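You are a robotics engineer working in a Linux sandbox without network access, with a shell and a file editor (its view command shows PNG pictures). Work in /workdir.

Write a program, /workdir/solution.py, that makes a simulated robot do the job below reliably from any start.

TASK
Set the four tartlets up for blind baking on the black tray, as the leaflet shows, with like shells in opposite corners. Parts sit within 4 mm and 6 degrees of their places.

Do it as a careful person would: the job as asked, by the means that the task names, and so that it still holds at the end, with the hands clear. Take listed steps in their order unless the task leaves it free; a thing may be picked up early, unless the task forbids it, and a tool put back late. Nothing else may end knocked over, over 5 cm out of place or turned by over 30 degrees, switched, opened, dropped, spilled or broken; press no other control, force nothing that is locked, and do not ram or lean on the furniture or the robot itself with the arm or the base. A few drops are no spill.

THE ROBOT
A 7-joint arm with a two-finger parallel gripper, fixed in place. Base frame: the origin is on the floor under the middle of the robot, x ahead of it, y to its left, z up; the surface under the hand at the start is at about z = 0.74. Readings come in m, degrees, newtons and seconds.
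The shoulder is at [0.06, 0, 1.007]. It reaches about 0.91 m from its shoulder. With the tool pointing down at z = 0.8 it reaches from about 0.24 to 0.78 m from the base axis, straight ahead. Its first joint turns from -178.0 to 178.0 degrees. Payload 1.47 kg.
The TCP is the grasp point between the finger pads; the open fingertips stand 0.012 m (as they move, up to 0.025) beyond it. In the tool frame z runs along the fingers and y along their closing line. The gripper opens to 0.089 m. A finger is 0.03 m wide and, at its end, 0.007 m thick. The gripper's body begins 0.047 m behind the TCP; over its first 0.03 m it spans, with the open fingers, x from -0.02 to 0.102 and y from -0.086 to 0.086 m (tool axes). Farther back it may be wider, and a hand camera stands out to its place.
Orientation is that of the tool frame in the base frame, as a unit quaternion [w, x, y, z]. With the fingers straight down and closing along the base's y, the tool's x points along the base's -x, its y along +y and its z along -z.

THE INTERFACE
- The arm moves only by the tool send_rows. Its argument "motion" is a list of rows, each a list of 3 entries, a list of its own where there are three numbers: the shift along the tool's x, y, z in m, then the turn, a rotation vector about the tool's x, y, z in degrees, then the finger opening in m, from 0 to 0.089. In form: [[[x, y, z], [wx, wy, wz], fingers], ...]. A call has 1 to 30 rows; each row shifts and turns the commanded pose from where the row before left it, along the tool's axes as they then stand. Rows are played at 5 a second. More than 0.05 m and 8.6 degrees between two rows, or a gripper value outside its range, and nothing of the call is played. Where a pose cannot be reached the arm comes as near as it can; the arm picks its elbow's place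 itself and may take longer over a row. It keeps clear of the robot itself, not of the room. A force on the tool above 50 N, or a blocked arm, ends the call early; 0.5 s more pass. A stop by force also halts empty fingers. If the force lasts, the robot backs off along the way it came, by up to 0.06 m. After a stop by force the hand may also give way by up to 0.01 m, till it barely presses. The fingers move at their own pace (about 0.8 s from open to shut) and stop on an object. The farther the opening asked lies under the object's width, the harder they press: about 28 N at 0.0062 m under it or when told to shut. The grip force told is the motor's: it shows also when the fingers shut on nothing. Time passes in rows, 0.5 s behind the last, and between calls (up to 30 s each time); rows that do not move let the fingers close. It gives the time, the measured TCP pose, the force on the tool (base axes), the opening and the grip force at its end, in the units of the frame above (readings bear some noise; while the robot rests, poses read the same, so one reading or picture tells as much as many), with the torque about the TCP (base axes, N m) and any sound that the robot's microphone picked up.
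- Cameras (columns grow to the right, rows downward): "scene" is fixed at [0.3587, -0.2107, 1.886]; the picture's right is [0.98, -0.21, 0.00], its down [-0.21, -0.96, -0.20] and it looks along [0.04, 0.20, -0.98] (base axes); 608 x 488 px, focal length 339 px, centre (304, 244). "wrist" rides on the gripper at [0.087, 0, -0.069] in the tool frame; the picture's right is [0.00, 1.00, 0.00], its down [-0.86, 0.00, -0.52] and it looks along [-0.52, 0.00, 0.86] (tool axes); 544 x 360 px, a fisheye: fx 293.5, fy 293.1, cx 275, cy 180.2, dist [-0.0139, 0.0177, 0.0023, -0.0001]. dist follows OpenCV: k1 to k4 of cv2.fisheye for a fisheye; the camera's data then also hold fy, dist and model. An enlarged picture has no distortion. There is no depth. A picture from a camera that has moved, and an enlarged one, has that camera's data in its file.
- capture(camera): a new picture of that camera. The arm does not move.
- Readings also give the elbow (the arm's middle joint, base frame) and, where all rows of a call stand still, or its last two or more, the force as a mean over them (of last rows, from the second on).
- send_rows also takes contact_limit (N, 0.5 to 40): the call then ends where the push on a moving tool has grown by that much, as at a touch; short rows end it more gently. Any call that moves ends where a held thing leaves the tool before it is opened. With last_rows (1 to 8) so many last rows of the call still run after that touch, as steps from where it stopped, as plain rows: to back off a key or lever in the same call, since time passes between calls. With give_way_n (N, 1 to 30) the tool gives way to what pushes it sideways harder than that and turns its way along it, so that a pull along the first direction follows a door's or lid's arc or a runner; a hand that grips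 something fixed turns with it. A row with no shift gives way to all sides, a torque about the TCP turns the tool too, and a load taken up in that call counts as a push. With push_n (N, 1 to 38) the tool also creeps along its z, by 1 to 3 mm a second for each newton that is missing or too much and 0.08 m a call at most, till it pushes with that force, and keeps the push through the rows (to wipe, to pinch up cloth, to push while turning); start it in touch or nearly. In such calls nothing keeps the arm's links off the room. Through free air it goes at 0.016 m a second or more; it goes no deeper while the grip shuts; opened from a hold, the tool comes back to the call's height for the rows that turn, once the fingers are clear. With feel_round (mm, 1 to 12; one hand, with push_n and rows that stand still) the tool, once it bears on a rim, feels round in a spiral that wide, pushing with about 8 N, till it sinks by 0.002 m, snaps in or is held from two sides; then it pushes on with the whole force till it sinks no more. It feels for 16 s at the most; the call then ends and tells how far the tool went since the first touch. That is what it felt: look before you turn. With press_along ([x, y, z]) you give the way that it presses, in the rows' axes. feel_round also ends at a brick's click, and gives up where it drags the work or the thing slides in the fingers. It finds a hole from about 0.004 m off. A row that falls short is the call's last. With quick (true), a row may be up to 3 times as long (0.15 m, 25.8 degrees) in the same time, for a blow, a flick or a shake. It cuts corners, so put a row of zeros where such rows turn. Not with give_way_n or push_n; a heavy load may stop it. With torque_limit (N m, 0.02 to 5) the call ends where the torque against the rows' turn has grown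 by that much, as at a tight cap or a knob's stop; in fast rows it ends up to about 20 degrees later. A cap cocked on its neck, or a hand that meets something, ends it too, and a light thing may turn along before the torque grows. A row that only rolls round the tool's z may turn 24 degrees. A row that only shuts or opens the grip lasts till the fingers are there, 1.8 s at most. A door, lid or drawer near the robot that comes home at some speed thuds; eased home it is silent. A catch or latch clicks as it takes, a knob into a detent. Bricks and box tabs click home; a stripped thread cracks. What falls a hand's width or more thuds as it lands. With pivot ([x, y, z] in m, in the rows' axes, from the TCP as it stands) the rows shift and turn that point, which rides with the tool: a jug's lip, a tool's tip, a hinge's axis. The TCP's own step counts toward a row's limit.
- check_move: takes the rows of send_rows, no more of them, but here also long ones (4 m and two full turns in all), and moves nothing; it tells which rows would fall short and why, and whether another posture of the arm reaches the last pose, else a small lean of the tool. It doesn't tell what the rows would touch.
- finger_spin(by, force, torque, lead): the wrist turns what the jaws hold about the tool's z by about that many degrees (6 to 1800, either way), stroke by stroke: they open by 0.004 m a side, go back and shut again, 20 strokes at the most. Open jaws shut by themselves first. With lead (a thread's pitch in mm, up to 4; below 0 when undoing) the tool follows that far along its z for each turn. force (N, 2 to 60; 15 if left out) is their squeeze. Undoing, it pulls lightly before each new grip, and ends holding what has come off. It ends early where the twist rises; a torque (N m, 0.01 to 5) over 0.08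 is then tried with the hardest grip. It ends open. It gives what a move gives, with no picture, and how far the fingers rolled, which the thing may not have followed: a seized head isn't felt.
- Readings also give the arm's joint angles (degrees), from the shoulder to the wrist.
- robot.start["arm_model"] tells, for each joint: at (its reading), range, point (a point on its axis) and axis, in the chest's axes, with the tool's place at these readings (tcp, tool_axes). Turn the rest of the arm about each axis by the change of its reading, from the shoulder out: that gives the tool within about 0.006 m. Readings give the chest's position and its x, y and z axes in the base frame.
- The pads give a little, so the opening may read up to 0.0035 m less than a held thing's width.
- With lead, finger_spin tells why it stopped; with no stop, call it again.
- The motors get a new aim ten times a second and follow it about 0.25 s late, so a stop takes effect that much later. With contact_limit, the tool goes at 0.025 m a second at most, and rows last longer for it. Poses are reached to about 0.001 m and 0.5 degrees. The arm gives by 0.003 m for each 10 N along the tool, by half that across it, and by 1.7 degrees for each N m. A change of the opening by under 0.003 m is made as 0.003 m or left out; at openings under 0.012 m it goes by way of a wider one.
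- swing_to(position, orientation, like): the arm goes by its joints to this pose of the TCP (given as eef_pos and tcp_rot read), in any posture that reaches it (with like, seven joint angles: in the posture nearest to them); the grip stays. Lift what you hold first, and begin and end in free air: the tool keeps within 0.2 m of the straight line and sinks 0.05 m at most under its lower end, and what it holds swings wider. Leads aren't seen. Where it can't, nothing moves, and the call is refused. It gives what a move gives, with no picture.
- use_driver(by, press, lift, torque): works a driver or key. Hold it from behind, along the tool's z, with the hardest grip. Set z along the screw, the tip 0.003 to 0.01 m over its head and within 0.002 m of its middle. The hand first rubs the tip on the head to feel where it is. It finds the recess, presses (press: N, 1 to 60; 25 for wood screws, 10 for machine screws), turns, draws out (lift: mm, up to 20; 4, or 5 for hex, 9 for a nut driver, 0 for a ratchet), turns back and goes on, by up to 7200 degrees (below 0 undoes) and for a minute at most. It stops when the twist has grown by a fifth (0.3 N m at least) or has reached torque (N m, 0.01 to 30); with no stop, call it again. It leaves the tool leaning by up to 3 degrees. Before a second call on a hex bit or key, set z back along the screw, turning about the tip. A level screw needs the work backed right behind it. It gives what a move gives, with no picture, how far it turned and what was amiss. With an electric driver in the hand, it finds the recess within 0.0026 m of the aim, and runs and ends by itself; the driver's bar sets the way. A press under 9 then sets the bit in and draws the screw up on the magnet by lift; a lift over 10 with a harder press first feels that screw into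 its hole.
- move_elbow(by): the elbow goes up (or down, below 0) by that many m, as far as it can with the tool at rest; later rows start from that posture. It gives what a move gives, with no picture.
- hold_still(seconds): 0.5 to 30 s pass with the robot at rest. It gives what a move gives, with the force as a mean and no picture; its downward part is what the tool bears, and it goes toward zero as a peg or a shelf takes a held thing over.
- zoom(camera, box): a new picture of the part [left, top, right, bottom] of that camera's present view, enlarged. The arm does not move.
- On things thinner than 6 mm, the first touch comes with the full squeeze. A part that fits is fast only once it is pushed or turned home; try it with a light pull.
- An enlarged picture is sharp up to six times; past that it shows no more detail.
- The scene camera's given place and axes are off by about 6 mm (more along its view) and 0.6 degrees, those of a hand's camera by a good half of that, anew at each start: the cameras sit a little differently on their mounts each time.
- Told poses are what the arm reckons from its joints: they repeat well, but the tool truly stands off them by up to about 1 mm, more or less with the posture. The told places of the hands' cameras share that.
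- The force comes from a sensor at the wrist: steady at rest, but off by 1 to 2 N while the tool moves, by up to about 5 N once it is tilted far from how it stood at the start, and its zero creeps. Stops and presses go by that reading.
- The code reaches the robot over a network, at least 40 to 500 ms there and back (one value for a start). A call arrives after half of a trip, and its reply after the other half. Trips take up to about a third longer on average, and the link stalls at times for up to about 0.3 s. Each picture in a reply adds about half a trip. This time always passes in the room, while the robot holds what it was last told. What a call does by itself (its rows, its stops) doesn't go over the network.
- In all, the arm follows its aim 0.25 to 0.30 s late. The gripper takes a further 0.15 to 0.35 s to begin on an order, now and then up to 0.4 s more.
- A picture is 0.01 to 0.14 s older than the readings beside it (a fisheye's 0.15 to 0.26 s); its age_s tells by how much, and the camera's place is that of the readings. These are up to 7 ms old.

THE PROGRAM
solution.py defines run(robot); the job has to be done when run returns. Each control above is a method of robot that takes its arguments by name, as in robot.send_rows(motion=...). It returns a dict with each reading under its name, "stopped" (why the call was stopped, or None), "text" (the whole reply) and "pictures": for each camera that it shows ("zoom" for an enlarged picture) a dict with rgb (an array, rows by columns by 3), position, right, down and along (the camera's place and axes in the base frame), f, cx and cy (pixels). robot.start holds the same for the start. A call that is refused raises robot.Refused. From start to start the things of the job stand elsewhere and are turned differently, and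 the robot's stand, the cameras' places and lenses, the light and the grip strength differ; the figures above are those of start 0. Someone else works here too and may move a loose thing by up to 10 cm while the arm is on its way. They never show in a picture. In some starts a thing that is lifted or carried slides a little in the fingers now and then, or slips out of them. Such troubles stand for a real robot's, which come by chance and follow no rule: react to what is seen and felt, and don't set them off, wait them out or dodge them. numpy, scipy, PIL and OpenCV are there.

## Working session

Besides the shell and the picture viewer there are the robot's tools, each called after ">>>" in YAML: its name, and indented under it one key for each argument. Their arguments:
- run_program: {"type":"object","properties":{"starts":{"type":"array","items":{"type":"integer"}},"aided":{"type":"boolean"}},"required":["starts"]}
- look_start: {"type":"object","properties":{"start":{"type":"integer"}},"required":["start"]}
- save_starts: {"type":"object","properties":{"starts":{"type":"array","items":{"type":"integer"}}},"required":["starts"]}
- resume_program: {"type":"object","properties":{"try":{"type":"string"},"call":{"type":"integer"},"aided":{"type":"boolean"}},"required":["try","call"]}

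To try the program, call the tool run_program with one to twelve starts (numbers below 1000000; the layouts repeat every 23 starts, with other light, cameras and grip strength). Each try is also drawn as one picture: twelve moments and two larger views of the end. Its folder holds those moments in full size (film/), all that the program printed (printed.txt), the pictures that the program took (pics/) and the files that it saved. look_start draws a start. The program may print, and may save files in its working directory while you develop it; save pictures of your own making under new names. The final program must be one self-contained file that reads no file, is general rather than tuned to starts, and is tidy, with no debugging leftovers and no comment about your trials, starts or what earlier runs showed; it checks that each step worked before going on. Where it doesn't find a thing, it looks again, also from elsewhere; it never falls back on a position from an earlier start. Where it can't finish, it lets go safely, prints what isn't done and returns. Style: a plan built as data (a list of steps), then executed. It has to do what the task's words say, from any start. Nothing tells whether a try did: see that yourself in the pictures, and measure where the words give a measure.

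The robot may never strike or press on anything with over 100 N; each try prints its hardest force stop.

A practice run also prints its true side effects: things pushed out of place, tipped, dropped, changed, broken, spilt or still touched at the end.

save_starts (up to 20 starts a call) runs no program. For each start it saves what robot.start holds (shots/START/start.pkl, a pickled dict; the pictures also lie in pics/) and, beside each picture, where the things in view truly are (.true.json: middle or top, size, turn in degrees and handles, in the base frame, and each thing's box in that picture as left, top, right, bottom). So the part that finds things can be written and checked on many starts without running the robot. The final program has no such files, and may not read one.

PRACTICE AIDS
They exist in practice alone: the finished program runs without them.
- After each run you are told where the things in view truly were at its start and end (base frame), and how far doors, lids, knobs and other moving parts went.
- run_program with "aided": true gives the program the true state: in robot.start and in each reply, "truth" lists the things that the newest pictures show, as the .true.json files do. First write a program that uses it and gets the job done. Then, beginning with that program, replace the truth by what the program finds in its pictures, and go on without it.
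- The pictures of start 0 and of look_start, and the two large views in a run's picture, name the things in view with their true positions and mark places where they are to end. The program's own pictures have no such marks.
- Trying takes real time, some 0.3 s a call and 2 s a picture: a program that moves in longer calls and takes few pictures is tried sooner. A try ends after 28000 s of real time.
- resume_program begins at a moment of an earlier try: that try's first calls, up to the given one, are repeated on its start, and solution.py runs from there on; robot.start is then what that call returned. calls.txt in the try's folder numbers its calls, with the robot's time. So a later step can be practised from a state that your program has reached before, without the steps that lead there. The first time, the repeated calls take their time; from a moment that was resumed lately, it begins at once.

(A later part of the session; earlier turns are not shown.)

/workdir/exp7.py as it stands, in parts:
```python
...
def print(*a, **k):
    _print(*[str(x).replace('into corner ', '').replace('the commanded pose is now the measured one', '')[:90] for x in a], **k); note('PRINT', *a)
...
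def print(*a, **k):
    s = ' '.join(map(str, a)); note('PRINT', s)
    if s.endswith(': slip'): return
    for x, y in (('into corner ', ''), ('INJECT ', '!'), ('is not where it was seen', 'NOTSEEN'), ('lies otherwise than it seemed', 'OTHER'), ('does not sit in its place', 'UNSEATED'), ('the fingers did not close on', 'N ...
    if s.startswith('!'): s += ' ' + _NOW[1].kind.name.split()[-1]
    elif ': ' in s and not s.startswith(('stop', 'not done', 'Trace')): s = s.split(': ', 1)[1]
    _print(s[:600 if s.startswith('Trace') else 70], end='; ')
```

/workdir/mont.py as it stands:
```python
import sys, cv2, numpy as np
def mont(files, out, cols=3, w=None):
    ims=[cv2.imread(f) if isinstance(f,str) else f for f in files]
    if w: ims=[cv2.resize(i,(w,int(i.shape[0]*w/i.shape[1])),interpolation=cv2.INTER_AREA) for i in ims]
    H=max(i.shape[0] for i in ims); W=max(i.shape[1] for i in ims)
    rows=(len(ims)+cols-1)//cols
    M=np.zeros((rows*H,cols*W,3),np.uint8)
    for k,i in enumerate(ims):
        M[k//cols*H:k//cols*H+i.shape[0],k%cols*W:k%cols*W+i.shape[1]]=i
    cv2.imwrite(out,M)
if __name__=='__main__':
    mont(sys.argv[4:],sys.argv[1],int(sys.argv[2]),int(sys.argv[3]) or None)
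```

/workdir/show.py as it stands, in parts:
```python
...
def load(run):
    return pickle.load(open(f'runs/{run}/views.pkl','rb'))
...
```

>>> run_program:
  starts: [170,171,172,173,174,175,176,177,178,179,181,187]

```text
start 170: the program ran to its end; ended at 589 s after 279 calls; force stops 0; side effects: none; picture: runs/048_start170/film.png
truly, at the start (base frame, m): baking tray middle [0.433, 0.412, 0.749], turned -44.0 degrees; tin frame middle [0.258, 0.648, 0.76], turned 118.0 degrees; fluted tin middle [0.129, 0.54, 0.749], turned -145.0 degrees; fluted tin middle [0.18, 0.464, 0.749], turned -150.0 degrees; fluted tin middle [0.03, 0.629, 0.749], turned 129.0 degrees; fluted tin middle [0.306, 0.318, 0.749], turned -30.0 degrees; loose bottom middle [0.447, 0.164, 0.755], turned -44.0 degrees; loose bottom middle [0.502, 0.111, 0.755], turned -44.0 degrees; loose bottom middle [0.556, 0.058, 0.755], turned -44.0 degrees; loose bottom middle [0.611, 0.005, 0.755], turned -44.0 degrees; plain tartlet shell middle [0.65, 0.327, 0.749], turned 96.0 degrees; cocoa tartlet shell middle [0.715, 0.008, 0.749], turned 6.0 degrees; cocoa tartlet shell middle [0.7, 0.202, 0.749], turned -59.0 degrees; plain tartlet shell middle [0.526, 0.277, 0.749], turned -155.0 degrees; pie weight middle [0.849, 0.134, 0.757], turned -56.0 degrees; pie weight middle [0.404, 0.255, 0.757], turned 45.0 degrees
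truly, at the end (base frame, m): baking tray middle [0.433, 0.412, 0.749], turned -44.0 degrees; tin frame middle [0.433, 0.413, 0.764], turned 136.0 degrees; fluted tin middle [0.499, 0.405, 0.753], turned 171.0 degrees; fluted tin middle [0.442, 0.347, 0.753], turned 172.0 degrees; fluted tin middle [0.424, 0.478, 0.753], turned 81.0 degrees; fluted tin middle [0.367, 0.419, 0.753], turned -43.0 degrees; loose bottom middle [0.498, 0.406, 0.747], turned 33.0 degrees; loose bottom middle [0.424, 0.477, 0.747], turned 45.0 degrees; plain tartlet shell middle [0.424, 0.478, 0.756], turned 118.0 degrees; cocoa tartlet shell middle [0.367, 0.419, 0.756], turned 47.0 degrees; cocoa tartlet shell middle [0.499, 0.406, 0.756], turned -27.0 degrees; plain tartlet shell middle [0.442, 0.346, 0.756], turned -152.0 degrees; pie weight middle [0.425, 0.478, 0.768], turned -20.0 degrees; pie weight middle [0.368, 0.42, 0.768], turned 63.0 degrees; pie weight middle [0.498, 0.405, 0.768], turned 55.0 degrees; pie weight middle [0.442, 0.347, 0.768], turned -33.0 degrees
the four tartlets are set up

start 171: the program ran to its end; ended at 632 s after 261 calls; force stops 0; side effects: none; picture: runs/048_start171/film.png
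truly, at the start (base frame, m): baking tray middle [0.33, 0.527, 0.749], turned -137.0 degrees; tin frame middle [0.143, 0.65, 0.76], turned -45.0 degrees; fluted tin middle [-0.024, 0.732, 0.749], turned -125.0 degrees; fluted tin middle [0.22, 0.398, 0.749], turned 63.0 degrees; fluted tin middle [0.04, 0.516, 0.749], turned 73.0 degrees; fluted tin middle [0.357, 0.348, 0.749], turned -179.0 degrees; loose bottom middle [0.367, 0.224, 0.755], turned -37.0 degrees; loose bottom middle [0.428, 0.179, 0.755], turned -37.0 degrees; loose bottom middle [0.489, 0.133, 0.755], turned -37.0 degrees; loose bottom middle [0.55, 0.088, 0.755], turned -37.0 degrees; plain tartlet shell middle [0.517, 0.454, 0.749], turned 137.0 degrees; cocoa tartlet shell middle [0.587, 0.337, 0.749], turned 28.0 degrees; cocoa tartlet shell middle [0.593, 0.161, 0.749], turned 107.0 degrees; plain tartlet shell middle [0.489, 0.353, 0.749], turned 132.0 degrees; pie weight middle [0.433, 0.424, 0.757], turned 31.0 degrees; pie weight middle [0.652, 0.381, 0.757], turned -9.0 degrees
truly, at the end (base frame, m): baking tray middle [0.33, 0.527, 0.749], turned -137.0 degrees; tin frame middle [0.33, 0.528, 0.764], turned -137.0 degrees; fluted tin middle [0.396, 0.533, 0.753], turned -154.0 degrees; fluted tin middle [0.339, 0.593, 0.753], turned 60.0 degrees; fluted tin middle [0.321, 0.461, 0.753], turned 43.0 degrees; fluted tin middle [0.264, 0.521, 0.753], turned -173.0 degrees; loose bottom middle [0.321, 0.461, 0.747], turned 51.0 degrees; loose bottom middle [0.396, 0.532, 0.747], turned 41.0 degrees; plain tartlet shell middle [0.396, 0.533, 0.756], turned 152.0 degrees; cocoa tartlet shell middle [0.321, 0.462, 0.756], turned 60.0 degrees; cocoa tartlet shell middle [0.34, 0.592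, 0.756], turned 151.0 degrees; plain tartlet shell middle [0.263, 0.521, 0.756], turned 152.0 degrees; pie weight middle [0.264, 0.521, 0.768], turned 51.0 degrees; pie weight middle [0.395, 0.532, 0.768], turned 26.0 degrees; pie weight middle [0.32, 0.462, 0.768], turned -15.0 degrees; pie weight middle [0.34, 0.593, 0.768], turned -87.0 degrees
the four tartlets are set up

start 172: the program ran to its end; ended at 648 s after 299 calls; force stops 0; side effects: none; picture: runs/048_start172/film.png
truly, at the start (base frame, m): baking tray middle [0.388, 0.477, 0.749], turned -53.0 degrees; tin frame middle [0.218, 0.662, 0.76], turned -48.0 degrees; fluted tin middle [0.062, 0.588, 0.749], turned 98.0 degrees; fluted tin middle [0.145, 0.477, 0.749], turned -82.0 degrees; fluted tin middle [-0.007, 0.662, 0.749], turned -135.0 degrees; fluted tin middle [0.231, 0.387, 0.749], turned 168.0 degrees; loose bottom middle [0.397, 0.214, 0.755], turned -47.0 degrees; loose bottom middle [0.449, 0.158, 0.755], turned -47.0 degrees; loose bottom middle [0.501, 0.103, 0.755], turned -47.0 degrees; loose bottom middle [0.552, 0.047, 0.755], turned -47.0 degrees; plain tartlet shell middle [0.617, 0.27, 0.749], turned -127.0 degrees; cocoa tartlet shell middle [0.462, 0.282, 0.749], turned -90.0 degrees; cocoa tartlet shell middle [0.691, 0.098, 0.749], turned 16.0 degrees; plain tartlet shell middle [0.585, 0.166, 0.749], turned -9.0 degrees; pie weight middle [0.628, 0.395, 0.757], turned 68.0 degrees; pie weight middle [0.642, 0.017, 0.757], turned -133.0 degrees
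truly, at the end (base frame, m): baking tray middle [0.388, 0.477, 0.749], turned -53.0 degrees; tin frame middle [0.388, 0.477, 0.764], turned -53.0 degrees; fluted tin middle [0.452, 0.461, 0.753], turned 39.0 degrees; fluted tin middle [0.386, 0.411, 0.753], turned -107.0 degrees; fluted tin middle [0.389, 0.544, 0.753], turned -179.0 degrees; fluted tin middle [0.324, 0.494, 0.753], turned 126.0 degrees; loose bottom middle [0.386, 0.411, 0.747], turned 30.0 degrees; loose bottom middle [0.451, 0.461, 0.747], turned 14.0 degrees; loose bottom middle [0.388, 0.544, 0.747], turned 34.0 degrees; plain tartlet shell middle [0.389, 0.544, 0.756], turned -88.0 degrees; cocoa tartlet shell middle [0.324, 0.493, 0.756], turned -88.0 degrees; cocoa tartlet shell middle [0.452, 0.46, 0.756], turned 40.0 degrees; plain tartlet shell middle [0.387, 0.411, 0.756], turned 19.0 degrees; pie weight middle [0.388, 0.411, 0.768], turned 85.0 degrees; pie weight middle [0.323, 0.494, 0.768], turned -73.0 degrees; pie weight middle [0.389, 0.545, 0.768], turned 102.0 degrees
loose bottom into corner (-1, 1): the loose bottom lies tilted
the four tartlets are set up

start 173: the program ran to its end; ended at 706 s after 292 calls; force stops 0; side effects: none; picture: runs/048_start173/film.png
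truly, at the start (base frame, m): baking tray middle [0.397, 0.459, 0.749], turned -38.0 degrees; tin frame middle [0.21, 0.669, 0.76], turned -40.0 degrees; fluted tin middle [0.062, 0.579, 0.749], turned -65.0 degrees; fluted tin middle [0.153, 0.463, 0.749], turned 74.0 degrees; fluted tin middle [0.053, 0.772, 0.749], turned 85.0 degrees; fluted tin middle [0.23, 0.393, 0.749], turned 3.0 degrees; loose bottom middle [0.4, 0.207, 0.755], turned -38.0 degrees; loose bottom middle [0.46, 0.16, 0.755], turned -38.0 degrees; loose bottom middle [0.519, 0.113, 0.755], turned -38.0 degrees; loose bottom middle [0.579, 0.065, 0.755], turned -38.0 degrees; plain tartlet shell middle [0.545, 0.344, 0.749], turned 159.0 degrees; cocoa tartlet shell middle [0.359, 0.285, 0.749], turned -51.0 degrees; cocoa tartlet shell middle [0.668, 0.248, 0.749], turned 138.0 degrees; plain tartlet shell middle [0.526, 0.232, 0.749], turned -132.0 degrees; pie weight middle [0.72, 0.379, 0.757], turned -93.0 degrees; pie weight middle [0.689, 0.135, 0.757], turned 83.0 degrees
truly, at the end (base frame, m): baking tray middle [0.397, 0.459, 0.749], turned -38.0 degrees; tin frame middle [0.396, 0.458, 0.764], turned -39.0 degrees; fluted tin middle [0.464, 0.459, 0.753], turned -110.0 degrees; fluted tin middle [0.411, 0.395, 0.753], turned 51.0 degrees; fluted tin middle [0.38, 0.523, 0.753], turned 51.0 degrees; fluted tin middle [0.331, 0.458, 0.753], turned -20.0 degrees; loose bottom middle [0.464, 0.458, 0.747], turned 24.0 degrees; loose bottom middle [0.381, 0.523, 0.747], turned 44.0 degrees; plain tartlet shell middle [0.381, 0.523, 0.756], turned 178.0 degrees; cocoa tartlet shell middle [0.331, 0.459, 0.756], turned -38.0 degrees; cocoa tartlet shell middle [0.464, 0.458,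 0.756], turned 160.0 degrees; plain tartlet shell middle [0.413, 0.394, 0.756], turned -110.0 degrees; pie weight middle [0.382, 0.522, 0.768], turned -110.0 degrees; pie weight middle [0.412, 0.394, 0.768], turned 121.0 degrees; pie weight middle [0.331, 0.458, 0.768], turned -127.0 degrees; pie weight middle [0.463, 0.458, 0.768], turned -83.0 degrees
pie weight into corner (1, -1): the fingers did not close on the pie weight
the four tartlets are set up

start 174: the program ran to its end; ended at 557 s after 256 calls; force stops 0; side effects: none; picture: runs/048_start174/film.png
truly, at the start (base frame, m): baking tray middle [0.447, 0.512, 0.749], turned 138.0 degrees; tin frame middle [0.311, 0.81, 0.76], turned -49.0 degrees; fluted tin middle [0.118, 0.725, 0.749], turned -173.0 degrees; fluted tin middle [0.136, 0.553, 0.749], turned -26.0 degrees; fluted tin middle [0.031, 0.654, 0.749], turned -36.0 degrees; fluted tin middle [0.283, 0.604, 0.749], turned -137.0 degrees; loose bottom middle [0.421, 0.251, 0.755], turned -33.0 degrees; loose bottom middle [0.485, 0.21, 0.755], turned -33.0 degrees; loose bottom middle [0.549, 0.169, 0.755], turned -33.0 degrees; loose bottom middle [0.613, 0.128, 0.755], turned -33.0 degrees; plain tartlet shell middle [0.244, 0.502, 0.749], turned -41.0 degrees; cocoa tartlet shell middle [0.697, 0.077, 0.749], turned 114.0 degrees; cocoa tartlet shell middle [0.759, 0.17, 0.749], turned 6.0 degrees; plain tartlet shell middle [0.58, 0.291, 0.749], turned -111.0 degrees; pie weight middle [0.744, 0.283, 0.757], turned -110.0 degrees; pie weight middle [0.667, 0.261, 0.757], turned -65.0 degrees
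truly, at the end (base frame, m): baking tray middle [0.447, 0.512, 0.749], turned 138.0 degrees; tin frame middle [0.447, 0.512, 0.764], turned -42.0 degrees; fluted tin middle [0.436, 0.577, 0.753], turned 155.0 degrees; fluted tin middle [0.381, 0.517, 0.753], turned -59.0 degrees; fluted tin middle [0.514, 0.508, 0.753], turned -77.0 degrees; fluted tin middle [0.458, 0.447, 0.753], turned -151.0 degrees; loose bottom middle [0.514, 0.507, 0.747], turned 26.0 degrees; loose bottom middle [0.437, 0.577, 0.747], turned 41.0 degrees; plain tartlet shell middle [0.459, 0.447, 0.756], turned -60.0 degrees; cocoa tartlet shell middle [0.381, 0.517, 0.756], turned 155.0 degrees; cocoa tartlet shell middle [0.514, 0.507, 0.756], turned 47.0 degrees; plain tartlet shell middle [0.436, 0.578, 0.756], turned -79.0 degrees; pie weight middle [0.436, 0.578, 0.768], turned -76.0 degrees; pie weight middle [0.459, 0.447, 0.768], turned -40.0 degrees; pie weight middle [0.515, 0.507, 0.768], turned -115.0 degrees; pie weight middle [0.381, 0.517, 0.768], turned 19.0 degrees
the four tartlets are set up

start 175: the program ran to its end; ended at 621 s after 267 calls; force stops 0; side effects: none; picture: runs/048_start175/film.png
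truly, at the start (base frame, m): baking tray middle [0.655, 0.183, 0.749], turned -3.0 degrees; tin frame middle [0.679, 0.468, 0.76], turned -98.0 degrees; fluted tin middle [0.502, 0.454, 0.749], turned 173.0 degrees; fluted tin middle [0.555, 0.666, 0.749], turned -37.0 degrees; fluted tin middle [0.481, 0.568, 0.749], turned -74.0 degrees; fluted tin middle [0.483, 0.329, 0.749], turned -72.0 degrees; loose bottom middle [0.472, -0.033, 0.755], turned -90.0 degrees; loose bottom middle [0.472, -0.109, 0.755], turned -90.0 degrees; loose bottom middle [0.472, -0.185, 0.755], turned -90.0 degrees; loose bottom middle [0.473, -0.261, 0.755], turned -90.0 degrees; plain tartlet shell middle [0.483, 0.228, 0.749], turned 13.0 degrees; cocoa tartlet shell middle [0.694, -0.39, 0.749], turned 143.0 degrees; cocoa tartlet shell middle [0.648, -0.257, 0.749], turned 24.0 degrees; plain tartlet shell middle [0.668, -0.072, 0.749], turned -7.0 degrees; pie weight middle [0.699, 0.019, 0.757], turned -140.0 degrees; pie weight middle [0.789, -0.134, 0.757], turned 87.0 degrees
truly, at the end (base frame, m): baking tray middle [0.655, 0.183, 0.749], turned -3.0 degrees; tin frame middle [0.655, 0.184, 0.764], turned 177.0 degrees; fluted tin middle [0.605, 0.227, 0.753], turned 140.0 degrees; fluted tin middle [0.705, 0.14, 0.753], turned -74.0 degrees; fluted tin middle [0.601, 0.145, 0.753], turned -109.0 degrees; fluted tin middle [0.709, 0.222, 0.753], turned -93.0 degrees; loose bottom middle [0.606, 0.226, 0.747], turned -7.0 degrees; loose bottom middle [0.601, 0.145, 0.747], turned 0.0 degrees; loose bottom middle [0.705, 0.14, 0.747], turned -6.0 degrees; plain tartlet shell middle [0.605, 0.228, 0.756], turned -1.0 degrees; cocoa tartlet shell middle [0.601, 0.145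, 0.756], turned -165.0 degrees; cocoa tartlet shell middle [0.709, 0.222, 0.756], turned 69.0 degrees; plain tartlet shell middle [0.705, 0.14, 0.756], turned 15.0 degrees; pie weight middle [0.601, 0.145, 0.768], turned -127.0 degrees; pie weight middle [0.706, 0.14, 0.768], turned 110.0 degrees; pie weight middle [0.709, 0.223, 0.768], turned 29.0 degrees
the four tartlets are set up

start 176: the program ran to its end; ended at 572 s after 271 calls; force stops 0; side effects: none; picture: runs/048_start176/film.png
truly, at the start (base frame, m): baking tray middle [0.55, 0.158, 0.749], turned -101.0 degrees; tin frame middle [0.566, 0.495, 0.76], turned 175.0 degrees; fluted tin middle [0.395, 0.515, 0.749], turned 85.0 degrees; fluted tin middle [0.379, 0.148, 0.749], turned 170.0 degrees; fluted tin middle [0.385, 0.422, 0.749], turned 24.0 degrees; fluted tin middle [0.379, 0.298, 0.749], turned -42.0 degrees; loose bottom middle [0.381, -0.037, 0.755], turned -93.0 degrees; loose bottom middle [0.377, -0.113, 0.755], turned -93.0 degrees; loose bottom middle [0.374, -0.189, 0.755], turned -93.0 degrees; loose bottom middle [0.37, -0.265, 0.755], turned -93.0 degrees; plain tartlet shell middle [0.664, -0.054, 0.749], turned -86.0 degrees; cocoa tartlet shell middle [0.444, -0.342, 0.749], turned -26.0 degrees; cocoa tartlet shell middle [0.542, -0.104, 0.749], turned 20.0 degrees; plain tartlet shell middle [0.498, -0.226, 0.749], turned -126.0 degrees; pie weight middle [0.589, -0.007, 0.757], turned 117.0 degrees; pie weight middle [0.477, -0.431, 0.757], turned 146.0 degrees
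truly, at the end (base frame, m): baking tray middle [0.55, 0.158, 0.749], turned -101.0 degrees; tin frame middle [0.55, 0.158, 0.764], turned 79.0 degrees; fluted tin middle [0.6, 0.202, 0.753], turned 44.0 degrees; fluted tin middle [0.52, 0.218, 0.753], turned 134.0 degrees; fluted tin middle [0.58, 0.1, 0.753], turned -47.0 degrees; fluted tin middle [0.5, 0.116, 0.753], turned -64.0 degrees; loose bottom middle [0.499, 0.116, 0.747], turned 1.0 degrees; loose bottom middle [0.58, 0.1, 0.747], turned -16.0 degrees; loose bottom middle [0.6, 0.202, 0.747], turned 9.0 degrees; plain tartlet shell middle [0.601, 0.202, 0.756], turned -65.0 degrees; cocoa tartlet shell middle [0.581, 0.1, 0.756], turned -12.0 degrees; cocoa tartlet shell middle [0.52, 0.218, 0.756], turned 26.0 degrees; plain tartlet shell middle [0.501, 0.115, 0.756], turned -84.0 degrees; pie weight middle [0.521, 0.218, 0.768], turned 143.0 degrees; pie weight middle [0.582, 0.099, 0.768], turned -156.0 degrees; pie weight middle [0.601, 0.201, 0.768], turned -58.0 degrees
the four tartlets are set up

start 177: the program ran to its end; ended at 594 s after 273 calls; force stops 0; side effects: none; picture: runs/048_start177/film.png
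truly, at the start (base frame, m): baking tray middle [0.39, 0.513, 0.749], turned 128.0 degrees; tin frame middle [0.224, 0.733, 0.76], turned 125.0 degrees; fluted tin middle [-0.102, 0.745, 0.749], turned 99.0 degrees; fluted tin middle [0.275, 0.391, 0.749], turned -34.0 degrees; fluted tin middle [0.01, 0.697, 0.749], turned 67.0 degrees; fluted tin middle [0.316, 0.299, 0.749], turned -94.0 degrees; loose bottom middle [0.388, 0.239, 0.755], turned -49.0 degrees; loose bottom middle [0.438, 0.182, 0.755], turned -49.0 degrees; loose bottom middle [0.489, 0.125, 0.755], turned -49.0 degrees; loose bottom middle [0.539, 0.068, 0.755], turned -49.0 degrees; plain tartlet shell middle [0.605, 0.353, 0.749], turned -58.0 degrees; cocoa tartlet shell middle [0.689, 0.143, 0.749], turned -180.0 degrees; cocoa tartlet shell middle [0.688, -0.003, 0.749], turned -70.0 degrees; plain tartlet shell middle [0.593, 0.458, 0.749], turned 121.0 degrees; pie weight middle [0.43, 0.312, 0.757], turned -56.0 degrees; pie weight middle [0.513, 0.34, 0.757], turned 114.0 degrees
truly, at the end (base frame, m): baking tray middle [0.39, 0.513, 0.749], turned 128.0 degrees; tin frame middle [0.39, 0.513, 0.764], turned 127.0 degrees; fluted tin middle [0.39, 0.579, 0.753], turned 55.0 degrees; fluted tin middle [0.39, 0.447, 0.753], turned -35.0 degrees; fluted tin middle [0.455, 0.496, 0.753], turned 1.0 degrees; fluted tin middle [0.326, 0.53, 0.753], turned -108.0 degrees; loose bottom middle [0.454, 0.497, 0.747], turned 20.0 degrees; loose bottom middle [0.39, 0.579, 0.747], turned 44.0 degrees; plain tartlet shell middle [0.389, 0.446, 0.756], turned -35.0 degrees; cocoa tartlet shell middle [0.455, 0.497, 0.756], turned -160.0 degrees; cocoa tartlet shell middle [0.326, 0.53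, 0.756], turned -35.0 degrees; plain tartlet shell middle [0.391, 0.58, 0.756], turned 128.0 degrees; pie weight middle [0.327, 0.531, 0.768], turned -33.0 degrees; pie weight middle [0.455, 0.497, 0.768], turned 128.0 degrees; pie weight middle [0.39, 0.447, 0.768], turned 158.0 degrees; pie weight middle [0.391, 0.581, 0.768], turned 68.0 degrees
the four tartlets are set up

start 178: the program ran to its end; ended at 547 s after 252 calls; force stops 0; side effects: none; picture: runs/048_start178/film.png
truly, at the start (base frame, m): baking tray middle [0.576, 0.094, 0.749], turned -87.0 degrees; tin frame middle [0.571, 0.404, 0.76], turned 139.0 degrees; fluted tin middle [0.371, 0.427, 0.749], turned 64.0 degrees; fluted tin middle [0.395, 0.297, 0.749], turned 89.0 degrees; fluted tin middle [0.39, 0.595, 0.749], turned -137.0 degrees; fluted tin middle [0.407, 0.198, 0.749], turned -19.0 degrees; loose bottom middle [0.414, -0.095, 0.755], turned -96.0 degrees; loose bottom middle [0.406, -0.171, 0.755], turned -96.0 degrees; loose bottom middle [0.397, -0.246, 0.755], turned -96.0 degrees; loose bottom middle [0.389, -0.322, 0.755], turned -96.0 degrees; plain tartlet shell middle [0.579, -0.263, 0.749], turned -172.0 degrees; cocoa tartlet shell middle [0.425, 0.071, 0.749], turned -175.0 degrees; cocoa tartlet shell middle [0.648, -0.117, 0.749], turned -26.0 degrees; plain tartlet shell middle [0.542, -0.167, 0.749], turned -155.0 degrees; pie weight middle [0.565, -0.061, 0.757], turned 170.0 degrees; pie weight middle [0.491, -0.3, 0.757], turned -156.0 degrees
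truly, at the end (base frame, m): baking tray middle [0.576, 0.094, 0.749], turned -87.0 degrees; tin frame middle [0.576, 0.094, 0.764], turned 93.0 degrees; fluted tin middle [0.622, 0.045, 0.753], turned 22.0 degrees; fluted tin middle [0.539, 0.039, 0.753], turned 58.0 degrees; fluted tin middle [0.615, 0.15, 0.753], turned -176.0 degrees; fluted tin middle [0.533, 0.143, 0.753], turned -51.0 degrees; loose bottom middle [0.621, 0.044, 0.747], turned -20.0 degrees; plain tartlet shell middle [0.616, 0.148, 0.756], turned -124.0 degrees; cocoa tartlet shell middle [0.533, 0.143, 0.756], turned -178.0 degrees; cocoa tartlet shell middle [0.62, 0.044, 0.756], turned 2.0 degrees; plain tartlet shell middle [0.54, 0.04, 0.756], turned -123.0 degrees; pie weight middle [0.533, 0.144, 0.768], turned -167.0 degrees; pie weight middle [0.539, 0.041, 0.768], turned -118.0 degrees; pie weight middle [0.616, 0.148, 0.768], turned 105.0 degrees; pie weight middle [0.621, 0.045, 0.768], turned -110.0 degrees; wooden rest middle [0.401, -0.21, 0.747], turned -96.0 degrees
the four tartlets are set up

start 179: the program ran to its end; ended at 610 s after 277 calls; force stops 0; side effects: none; picture: runs/048_start179/film.png
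truly, at the start (base frame, m): baking tray middle [0.579, 0.016, 0.749], turned -93.0 degrees; tin frame middle [0.547, 0.301, 0.76], turned 79.0 degrees; fluted tin middle [0.39, 0.236, 0.749], turned -8.0 degrees; fluted tin middle [0.409, 0.037, 0.749], turned 90.0 degrees; fluted tin middle [0.499, 0.522, 0.749], turned 153.0 degrees; fluted tin middle [0.387, 0.126, 0.749], turned -117.0 degrees; loose bottom middle [0.368, -0.112, 0.755], turned -85.0 degrees; loose bottom middle [0.374, -0.188, 0.755], turned -85.0 degrees; loose bottom middle [0.38, -0.264, 0.755], turned -85.0 degrees; loose bottom middle [0.386, -0.339, 0.755], turned -85.0 degrees; plain tartlet shell middle [0.517, -0.158, 0.749], turned 139.0 degrees; cocoa tartlet shell middle [0.506, -0.247, 0.749], turned -134.0 degrees; cocoa tartlet shell middle [0.575, -0.44, 0.749], turned -20.0 degrees; plain tartlet shell middle [0.611, -0.158, 0.749], turned -22.0 degrees; pie weight middle [0.445, -0.043, 0.757], turned -87.0 degrees; pie weight middle [0.759, -0.395, 0.757], turned -73.0 degrees
truly, at the end (base frame, m): baking tray middle [0.579, 0.016, 0.749], turned -93.0 degrees; tin frame middle [0.579, 0.016, 0.764], turned 87.0 degrees; fluted tin middle [0.617, -0.039, 0.753], turned -38.0 degrees; fluted tin middle [0.535, -0.034, 0.753], turned 86.0 degrees; fluted tin middle [0.623, 0.065, 0.753], turned 104.0 degrees; fluted tin middle [0.54, 0.071, 0.753], turned -147.0 degrees; loose bottom middle [0.618, -0.038, 0.747], turned -20.0 degrees; loose bottom middle [0.623, 0.066, 0.747], turned -18.0 degrees; plain tartlet shell middle [0.536, -0.034, 0.756], turned 159.0 degrees; cocoa tartlet shell middle [0.54, 0.07, 0.756], turned -110.0 degrees; cocoa tartlet shell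 middle [0.618, -0.039, 0.756], turned 16.0 degrees; plain tartlet shell middle [0.623, 0.066, 0.756], turned 16.0 degrees; pie weight middle [0.541, 0.07, 0.768], turned -70.0 degrees; pie weight middle [0.623, 0.066, 0.768], turned -38.0 degrees; pie weight middle [0.536, -0.034, 0.768], turned -35.0 degrees; pie weight middle [0.619, -0.04, 0.768], turned 108.0 degrees
plain shell into corner (1, -1): the plain shell is not where it was seen
the four tartlets are set up

start 181: the program ran to its end; ended at 571 s after 266 calls; force stops 0; side effects: none; picture: runs/048_start181/film.png
truly, at the start (base frame, m): baking tray middle [0.456, -0.356, 0.749], turned 86.0 degrees; tin frame middle [0.713, -0.22, 0.76], turned -35.0 degrees; fluted tin middle [0.522, -0.039, 0.749], turned -145.0 degrees; fluted tin middle [0.477, -0.116, 0.749], turned -131.0 degrees; fluted tin middle [0.764, -0.012, 0.749], turned 130.0 degrees; fluted tin middle [0.374, -0.154, 0.749], turned -139.0 degrees; loose bottom middle [0.172, -0.36, 0.755], turned -132.0 degrees; loose bottom middle [0.121, -0.416, 0.755], turned -132.0 degrees; loose bottom middle [0.069, -0.472, 0.755], turned -132.0 degrees; loose bottom middle [0.018, -0.528, 0.755], turned -132.0 degrees; plain tartlet shell middle [0.216, -0.447, 0.749], turned 107.0 degrees; cocoa tartlet shell middle [0.282, -0.577, 0.749], turned 63.0 degrees; cocoa tartlet shell middle [0.023, -0.704, 0.749], turned 56.0 degrees; plain tartlet shell middle [0.245, -0.256, 0.749], turned -167.0 degrees; pie weight middle [0.304, -0.49, 0.757], turned -16.0 degrees; pie weight middle [0.14, -0.623, 0.757], turned -54.0 degrees
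truly, at the end (base frame, m): baking tray middle [0.456, -0.356, 0.749], turned 86.0 degrees; tin frame middle [0.456, -0.356, 0.764], turned -94.0 degrees; fluted tin middle [0.492, -0.41, 0.753], turned 175.0 degrees; fluted tin middle [0.411, -0.405, 0.753], turned 158.0 degrees; fluted tin middle [0.501, -0.306, 0.753], turned 122.0 degrees; fluted tin middle [0.418, -0.3, 0.753], turned -148.0 degrees; loose bottom middle [0.493, -0.409, 0.747], turned -55.0 degrees; loose bottom middle [0.5, -0.306, 0.747], turned -43.0 degrees; plain tartlet shell middle [0.501, -0.306, 0.756], turned 176.0 degrees; cocoa tartlet shell middle [0.419, -0.301, 0.756], turned 86.0 degrees; cocoa tartlet shell middle [0.493, -0.411, 0.756], turned 104.0 degrees; plain tartlet shell middle [0.411, -0.406, 0.756], turned 177.0 degrees; pie weight middle [0.418, -0.302, 0.768], turned 7.0 degrees; pie weight middle [0.41, -0.405, 0.768], turned -20.0 degrees; pie weight middle [0.501, -0.307, 0.768], turned -110.0 degrees; pie weight middle [0.493, -0.411, 0.768], turned 78.0 degrees
the four tartlets are set up

start 187: the program ran to its end; ended at 579 s after 270 calls; force stops 0; side effects: none; picture: runs/048_start187/film.png
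truly, at the start (base frame, m): baking tray middle [0.602, 0.243, 0.749], turned 89.0 degrees; tin frame middle [0.597, 0.492, 0.76], turned -79.0 degrees; fluted tin middle [0.426, 0.511, 0.749], turned 132.0 degrees; fluted tin middle [0.391, 0.264, 0.749], turned -111.0 degrees; fluted tin middle [0.427, 0.647, 0.749], turned -33.0 degrees; fluted tin middle [0.433, 0.398, 0.749], turned 90.0 degrees; loose bottom middle [0.398, 0.16, 0.755], turned -94.0 degrees; loose bottom middle [0.393, 0.085, 0.755], turned -94.0 degrees; loose bottom middle [0.388, 0.009, 0.755], turned -94.0 degrees; loose bottom middle [0.382, -0.067, 0.755], turned -94.0 degrees; plain tartlet shell middle [0.461, -0.016, 0.749], turned -15.0 degrees; cocoa tartlet shell middle [0.579, -0.083, 0.749], turned 96.0 degrees; cocoa tartlet shell middle [0.396, -0.209, 0.749], turned 4.0 degrees; plain tartlet shell middle [0.703, -0.09, 0.749], turned 63.0 degrees; pie weight middle [0.473, 0.146, 0.757], turned 0.0 degrees; pie weight middle [0.631, 0.022, 0.757], turned 5.0 degrees
truly, at the end (base frame, m): baking tray middle [0.602, 0.243, 0.749], turned 89.0 degrees; tin frame middle [0.603, 0.243, 0.764], turned -91.0 degrees; fluted tin middle [0.644, 0.19, 0.753], turned 90.0 degrees; fluted tin middle [0.563, 0.295, 0.753], turned -144.0 degrees; fluted tin middle [0.645, 0.294, 0.753], turned -73.0 degrees; fluted tin middle [0.561, 0.191, 0.753], turned 71.0 degrees; loose bottom middle [0.644, 0.189, 0.747], turned -168.0 degrees; plain tartlet shell middle [0.56, 0.191, 0.756], turned 18.0 degrees; cocoa tartlet shell middle [0.643, 0.189, 0.756], turned 106.0 degrees; cocoa tartlet shell middle [0.562, 0.295, 0.756], turned 34.0 degrees; plain tartlet shell middle [0.645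, 0.294, 0.756], turned 89.0 degrees; pie weight middle [0.563, 0.296, 0.768], turned 12.0 degrees; pie weight middle [0.644, 0.189, 0.768], turned 24.0 degrees; pie weight middle [0.645, 0.294, 0.768], turned 33.0 degrees; pie weight middle [0.561, 0.192, 0.768], turned -17.0 degrees; wooden rest middle [0.39, 0.046, 0.747], turned -94.0 degrees
pie weight into corner (-1, 1): the hand was stopped in row 5: the held thing left the tool; the commanded pose is now the measured one
the four tartlets are set up
```

```bash
cd /workdir && python3 ends.py <<'E'
170 | 433 412 -44 | 433 413 136 | 499 405 171 442 347 172 424 478 81 367 419 -43 | 424 478 118 367 419 47c 499 406 -27c 442 346 -152 | 425 478 368 420 498 405 442 347
171 | 330 527 -137 | 330 528 -137 | 396 533 -154 339 593 60 321 461 43 264 521 -173 | 396 533 152 321 462 60c 340 592 151c 263 521 152 | 264 521 395 532 320 462 340 593
172 | 388 477 -53 | 388 477 -53 | 452 461 39 386 411 -107 389 544 -179 324 494 126 | 389 544 -88 324 493 -88c 452 460 40c 387 411 19 | 388 411 323 494 389 545
173 | 397 459 -38 | 396 458 -39 | 464 459 -110 411 395 51 380 523 51 331 458 -20 | 381 523 178 331 459 -38c 464 458 160c 413 394 -110 | 382 522 412 394 331 458 463 458
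174 | 447 512 138 | 447 512 -42 | 436 577 155 381 517 -59 514 508 -77 458 447 -151 | 459 447 -60 381 517 155c 514 507 47c 436 578 -79 | 436 578 459 447 515 507 381 517
175 | 655 183 -3 | 655 184 177 | 605 227 140 705 140 -74 601 145 -109 709 222 -93 | 605 228 -1 601 145 -165c 709 222 69c 705 140 15 | 601 145 706 140 709 223
176 | 550 158 -101 | 550 158 79 | 600 202 44 520 218 134 580 100 -47 500 116 -64 | 601 202 -65 581 100 -12c 520 218 26c 501 115 -84 | 521 218 582 99 601 201
177 | 390 513 128 | 390 513 127 | 390 579 55 390 447 -35 455 496 1 326 530 -108 | 389 446 -35 455 497 -160c 326 530 -35c 391 580 128 | 327 531 455 497 390 447 391 581
178 | 576 94 -87 | 576 94 93 | 622 45 22 539 39 58 615 150 -176 533 143 -51 | 616 148 -124 533 143 -178c 620 44 2c 540 40 -123 | 533 144 539 41 616 148 621 45
179 | 579 16 -93 | 579 16 87 | 617 -39 -38 535 -34 86 623 65 104 540 71 -147 | 536 -34 159 540 70 -110c 618 -39 16c 623 66 16 | 541 70 623 66 536 -34 619 -40
181 | 456 -356 86 | 456 -356 -94 | 492 -410 175 411 -405 158 501 -306 122 418 -300 -148 | 501 -306 176 419 -301 86c 493 -411 104c 411 -406 177 | 418 -302 410 -405 501 -307 493 -411
187 | 602 243 89 | 603 243 -91 | 644 190 90 563 295 -144 645 294 -73 561 191 71 | 560 191 18 643 189 106c 562 295 34c 645 294 89 | 563 296 644 189 645 294 561 192
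E
python3 - <<'E'
import glob,sys
sys.path.insert(0,'/workdir')
from mont import mont
files=[sorted(glob.glob(d+'/pics/*wrist*.png'))[-1] for d in sorted(glob.glob('/workdir/runs/048_*'))]
mont(files,'/tmp/m.png',4,380)
E
ls runs/048_start173/film | tr '\n' ' '; ls runs/048_start173/pics | grep png | tail -16 | tr '\n' ' '
```

```text
170: frame 1.0mm/0deg | tins 0.6mm/1deg n=4 | shells 0.6mm/1deg n=4 | cocoa [1, 1] | weights 1.6mm n=4
171: frame 1.0mm/0deg | tins 1.2mm/1deg n=4 | shells 1.2mm/1deg n=4 | cocoa [1, 1] | weights 1.1mm n=4
172: frame 0.0mm/0deg | tins 0.9mm/2deg n=4 | shells 0.9mm/3deg n=4 | cocoa [1, 1] | weights 1.9mm n=3
173: frame 1.4mm/1deg | tins 1.8mm/1deg n=4 | shells 1.5mm/0deg n=4 | cocoa [1, 1] | weights 1.5mm n=4
174: frame 0.0mm/0deg | tins 1.0mm/1deg n=4 | shells 1.1mm/1deg n=4 | cocoa [1, 1] | weights 2.0mm n=4
175: frame 1.0mm/0deg | tins 0.8mm/2deg n=4 | shells 1.4mm/2deg n=4 | cocoa [1, 1] | weights 1.8mm n=3
176: frame 0.0mm/0deg | tins 1.2mm/1deg n=4 | shells 1.2mm/1deg n=4 | cocoa [1, 1] | weights 1.7mm n=3
177: frame 0.0mm/1deg | tins 1.4mm/2deg n=4 | shells 1.3mm/1deg n=4 | cocoa [1, 1] | weights 2.6mm n=4
178: frame 0.0mm/0deg | tins 2.5mm/1deg n=4 | shells 2.2mm/1deg n=4 | cocoa [1, 1] | weights 1.8mm n=4
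179: frame 0.0mm/0deg | tins 1.2mm/1deg n=4 | shells 1.2mm/1deg n=4 | cocoa [1, 1] | weights 2.6mm n=4
181: frame 0.0mm/0deg | tins 1.5mm/1deg n=4 | shells 1.1mm/1deg n=4 | cocoa [1, 1] | weights 1.5mm n=4
187: frame 1.0mm/0deg | tins 1.9mm/1deg n=4 | shells 1.6mm/1deg n=4 | cocoa [1, 1] | weights 2.3mm n=4
00_0s.png 01_22s.png 02_77s.png 03_102s.png 04_132s.png 05_163s.png 06_232s.png 07_293s.png 08_368s.png 09_457s.png 10_631s.png 11_706s.png 267_zoom.png 274_zoom.png 279_zoom.png 283_zoom.png 289_zoom.png 295_zoom.png 298_zoom.png 304_wrist.png 306_wrist.png 308_wrist.png 311_wrist.png 313_zoom.png 326_zoom.png 331_zoom.png 336_zoom.png 339_wrist.png 
```

View /tmp/m.png

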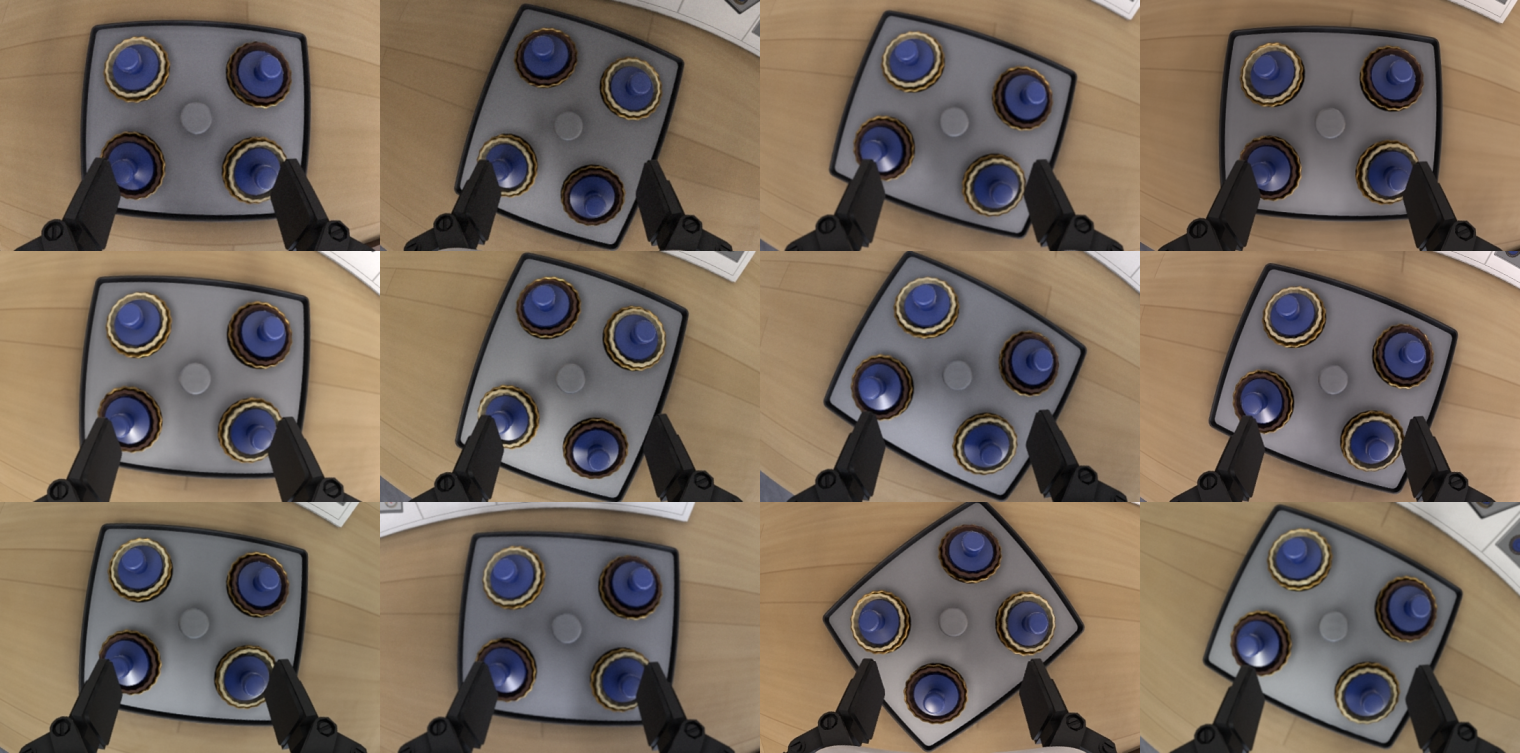

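```bash
cd /workdir && python3 - <<'E'
from mont import mont
import glob
a='runs/048_start173/pics/'
mont([a+'298_zoom.png',a+'304_wrist.png',a+'311_wrist.png',a+'313_zoom.png']+[sorted(glob.glob(f'runs/048_start{n}/film/11_*'))[0] for n in (172,173,181,187)],'/tmp/m.png',4,380)
E
python3 -c "
import json
for n in ('298_zoom','313_zoom'):
    d=json.load(open(f'runs/048_start173/pics/{n}.json')); print(n,[round(x,3) for x in d['position']],[round(x,2) for x in d['along']])"; md5sum solution.py tmp/solution_v12.py
```

```text
298_zoom [0.727, 0.424, 0.903] [-0.04, -0.22, -0.97]
313_zoom [0.732, 0.424, 0.912] [0.03, 0.24, -0.97]
e241b906b5395218d53d671fe2a33b26  solution.py
e241b906b5395218d53d671fe2a33b26  tmp/solution_v12.py
```

View /tmp/m.png

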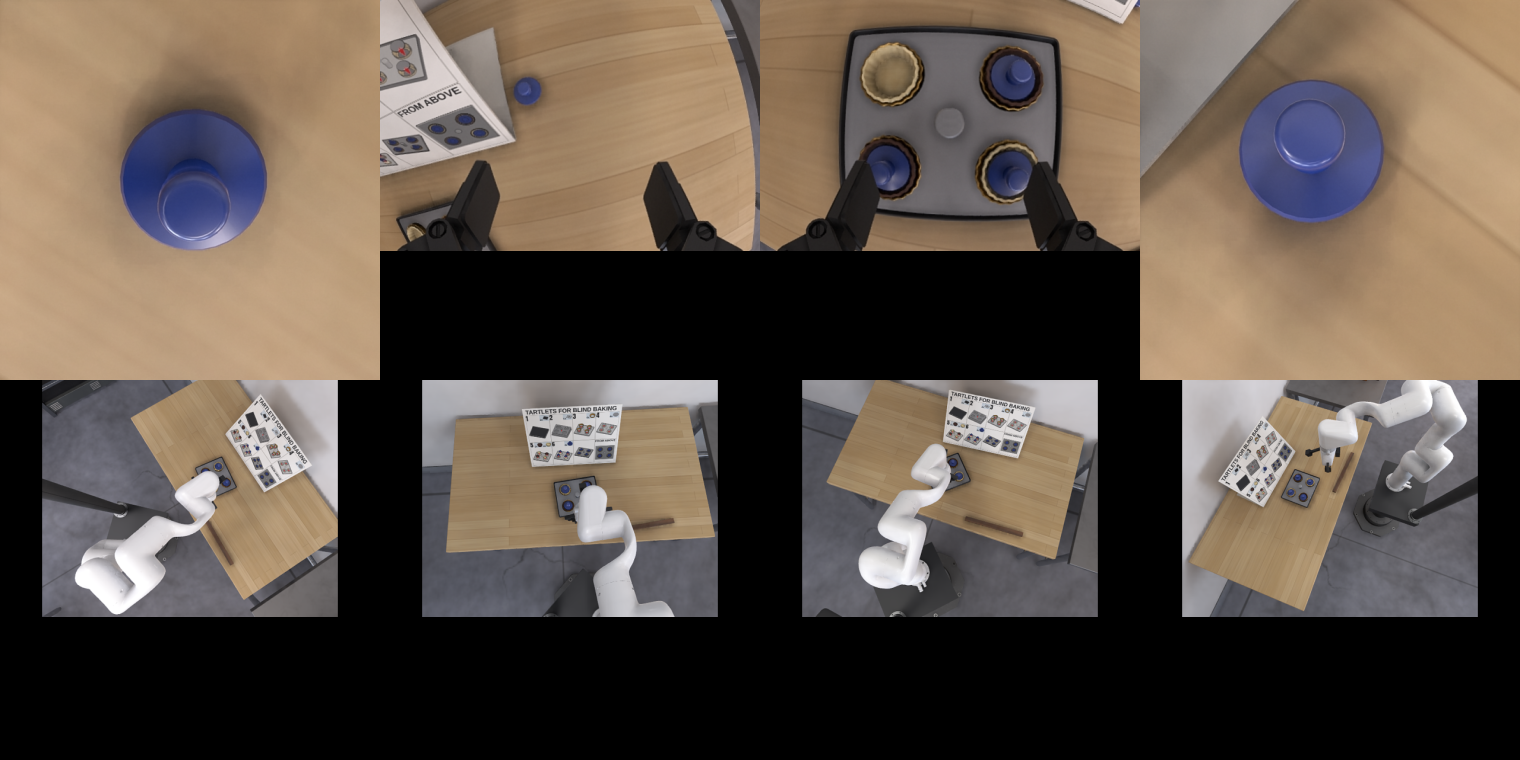

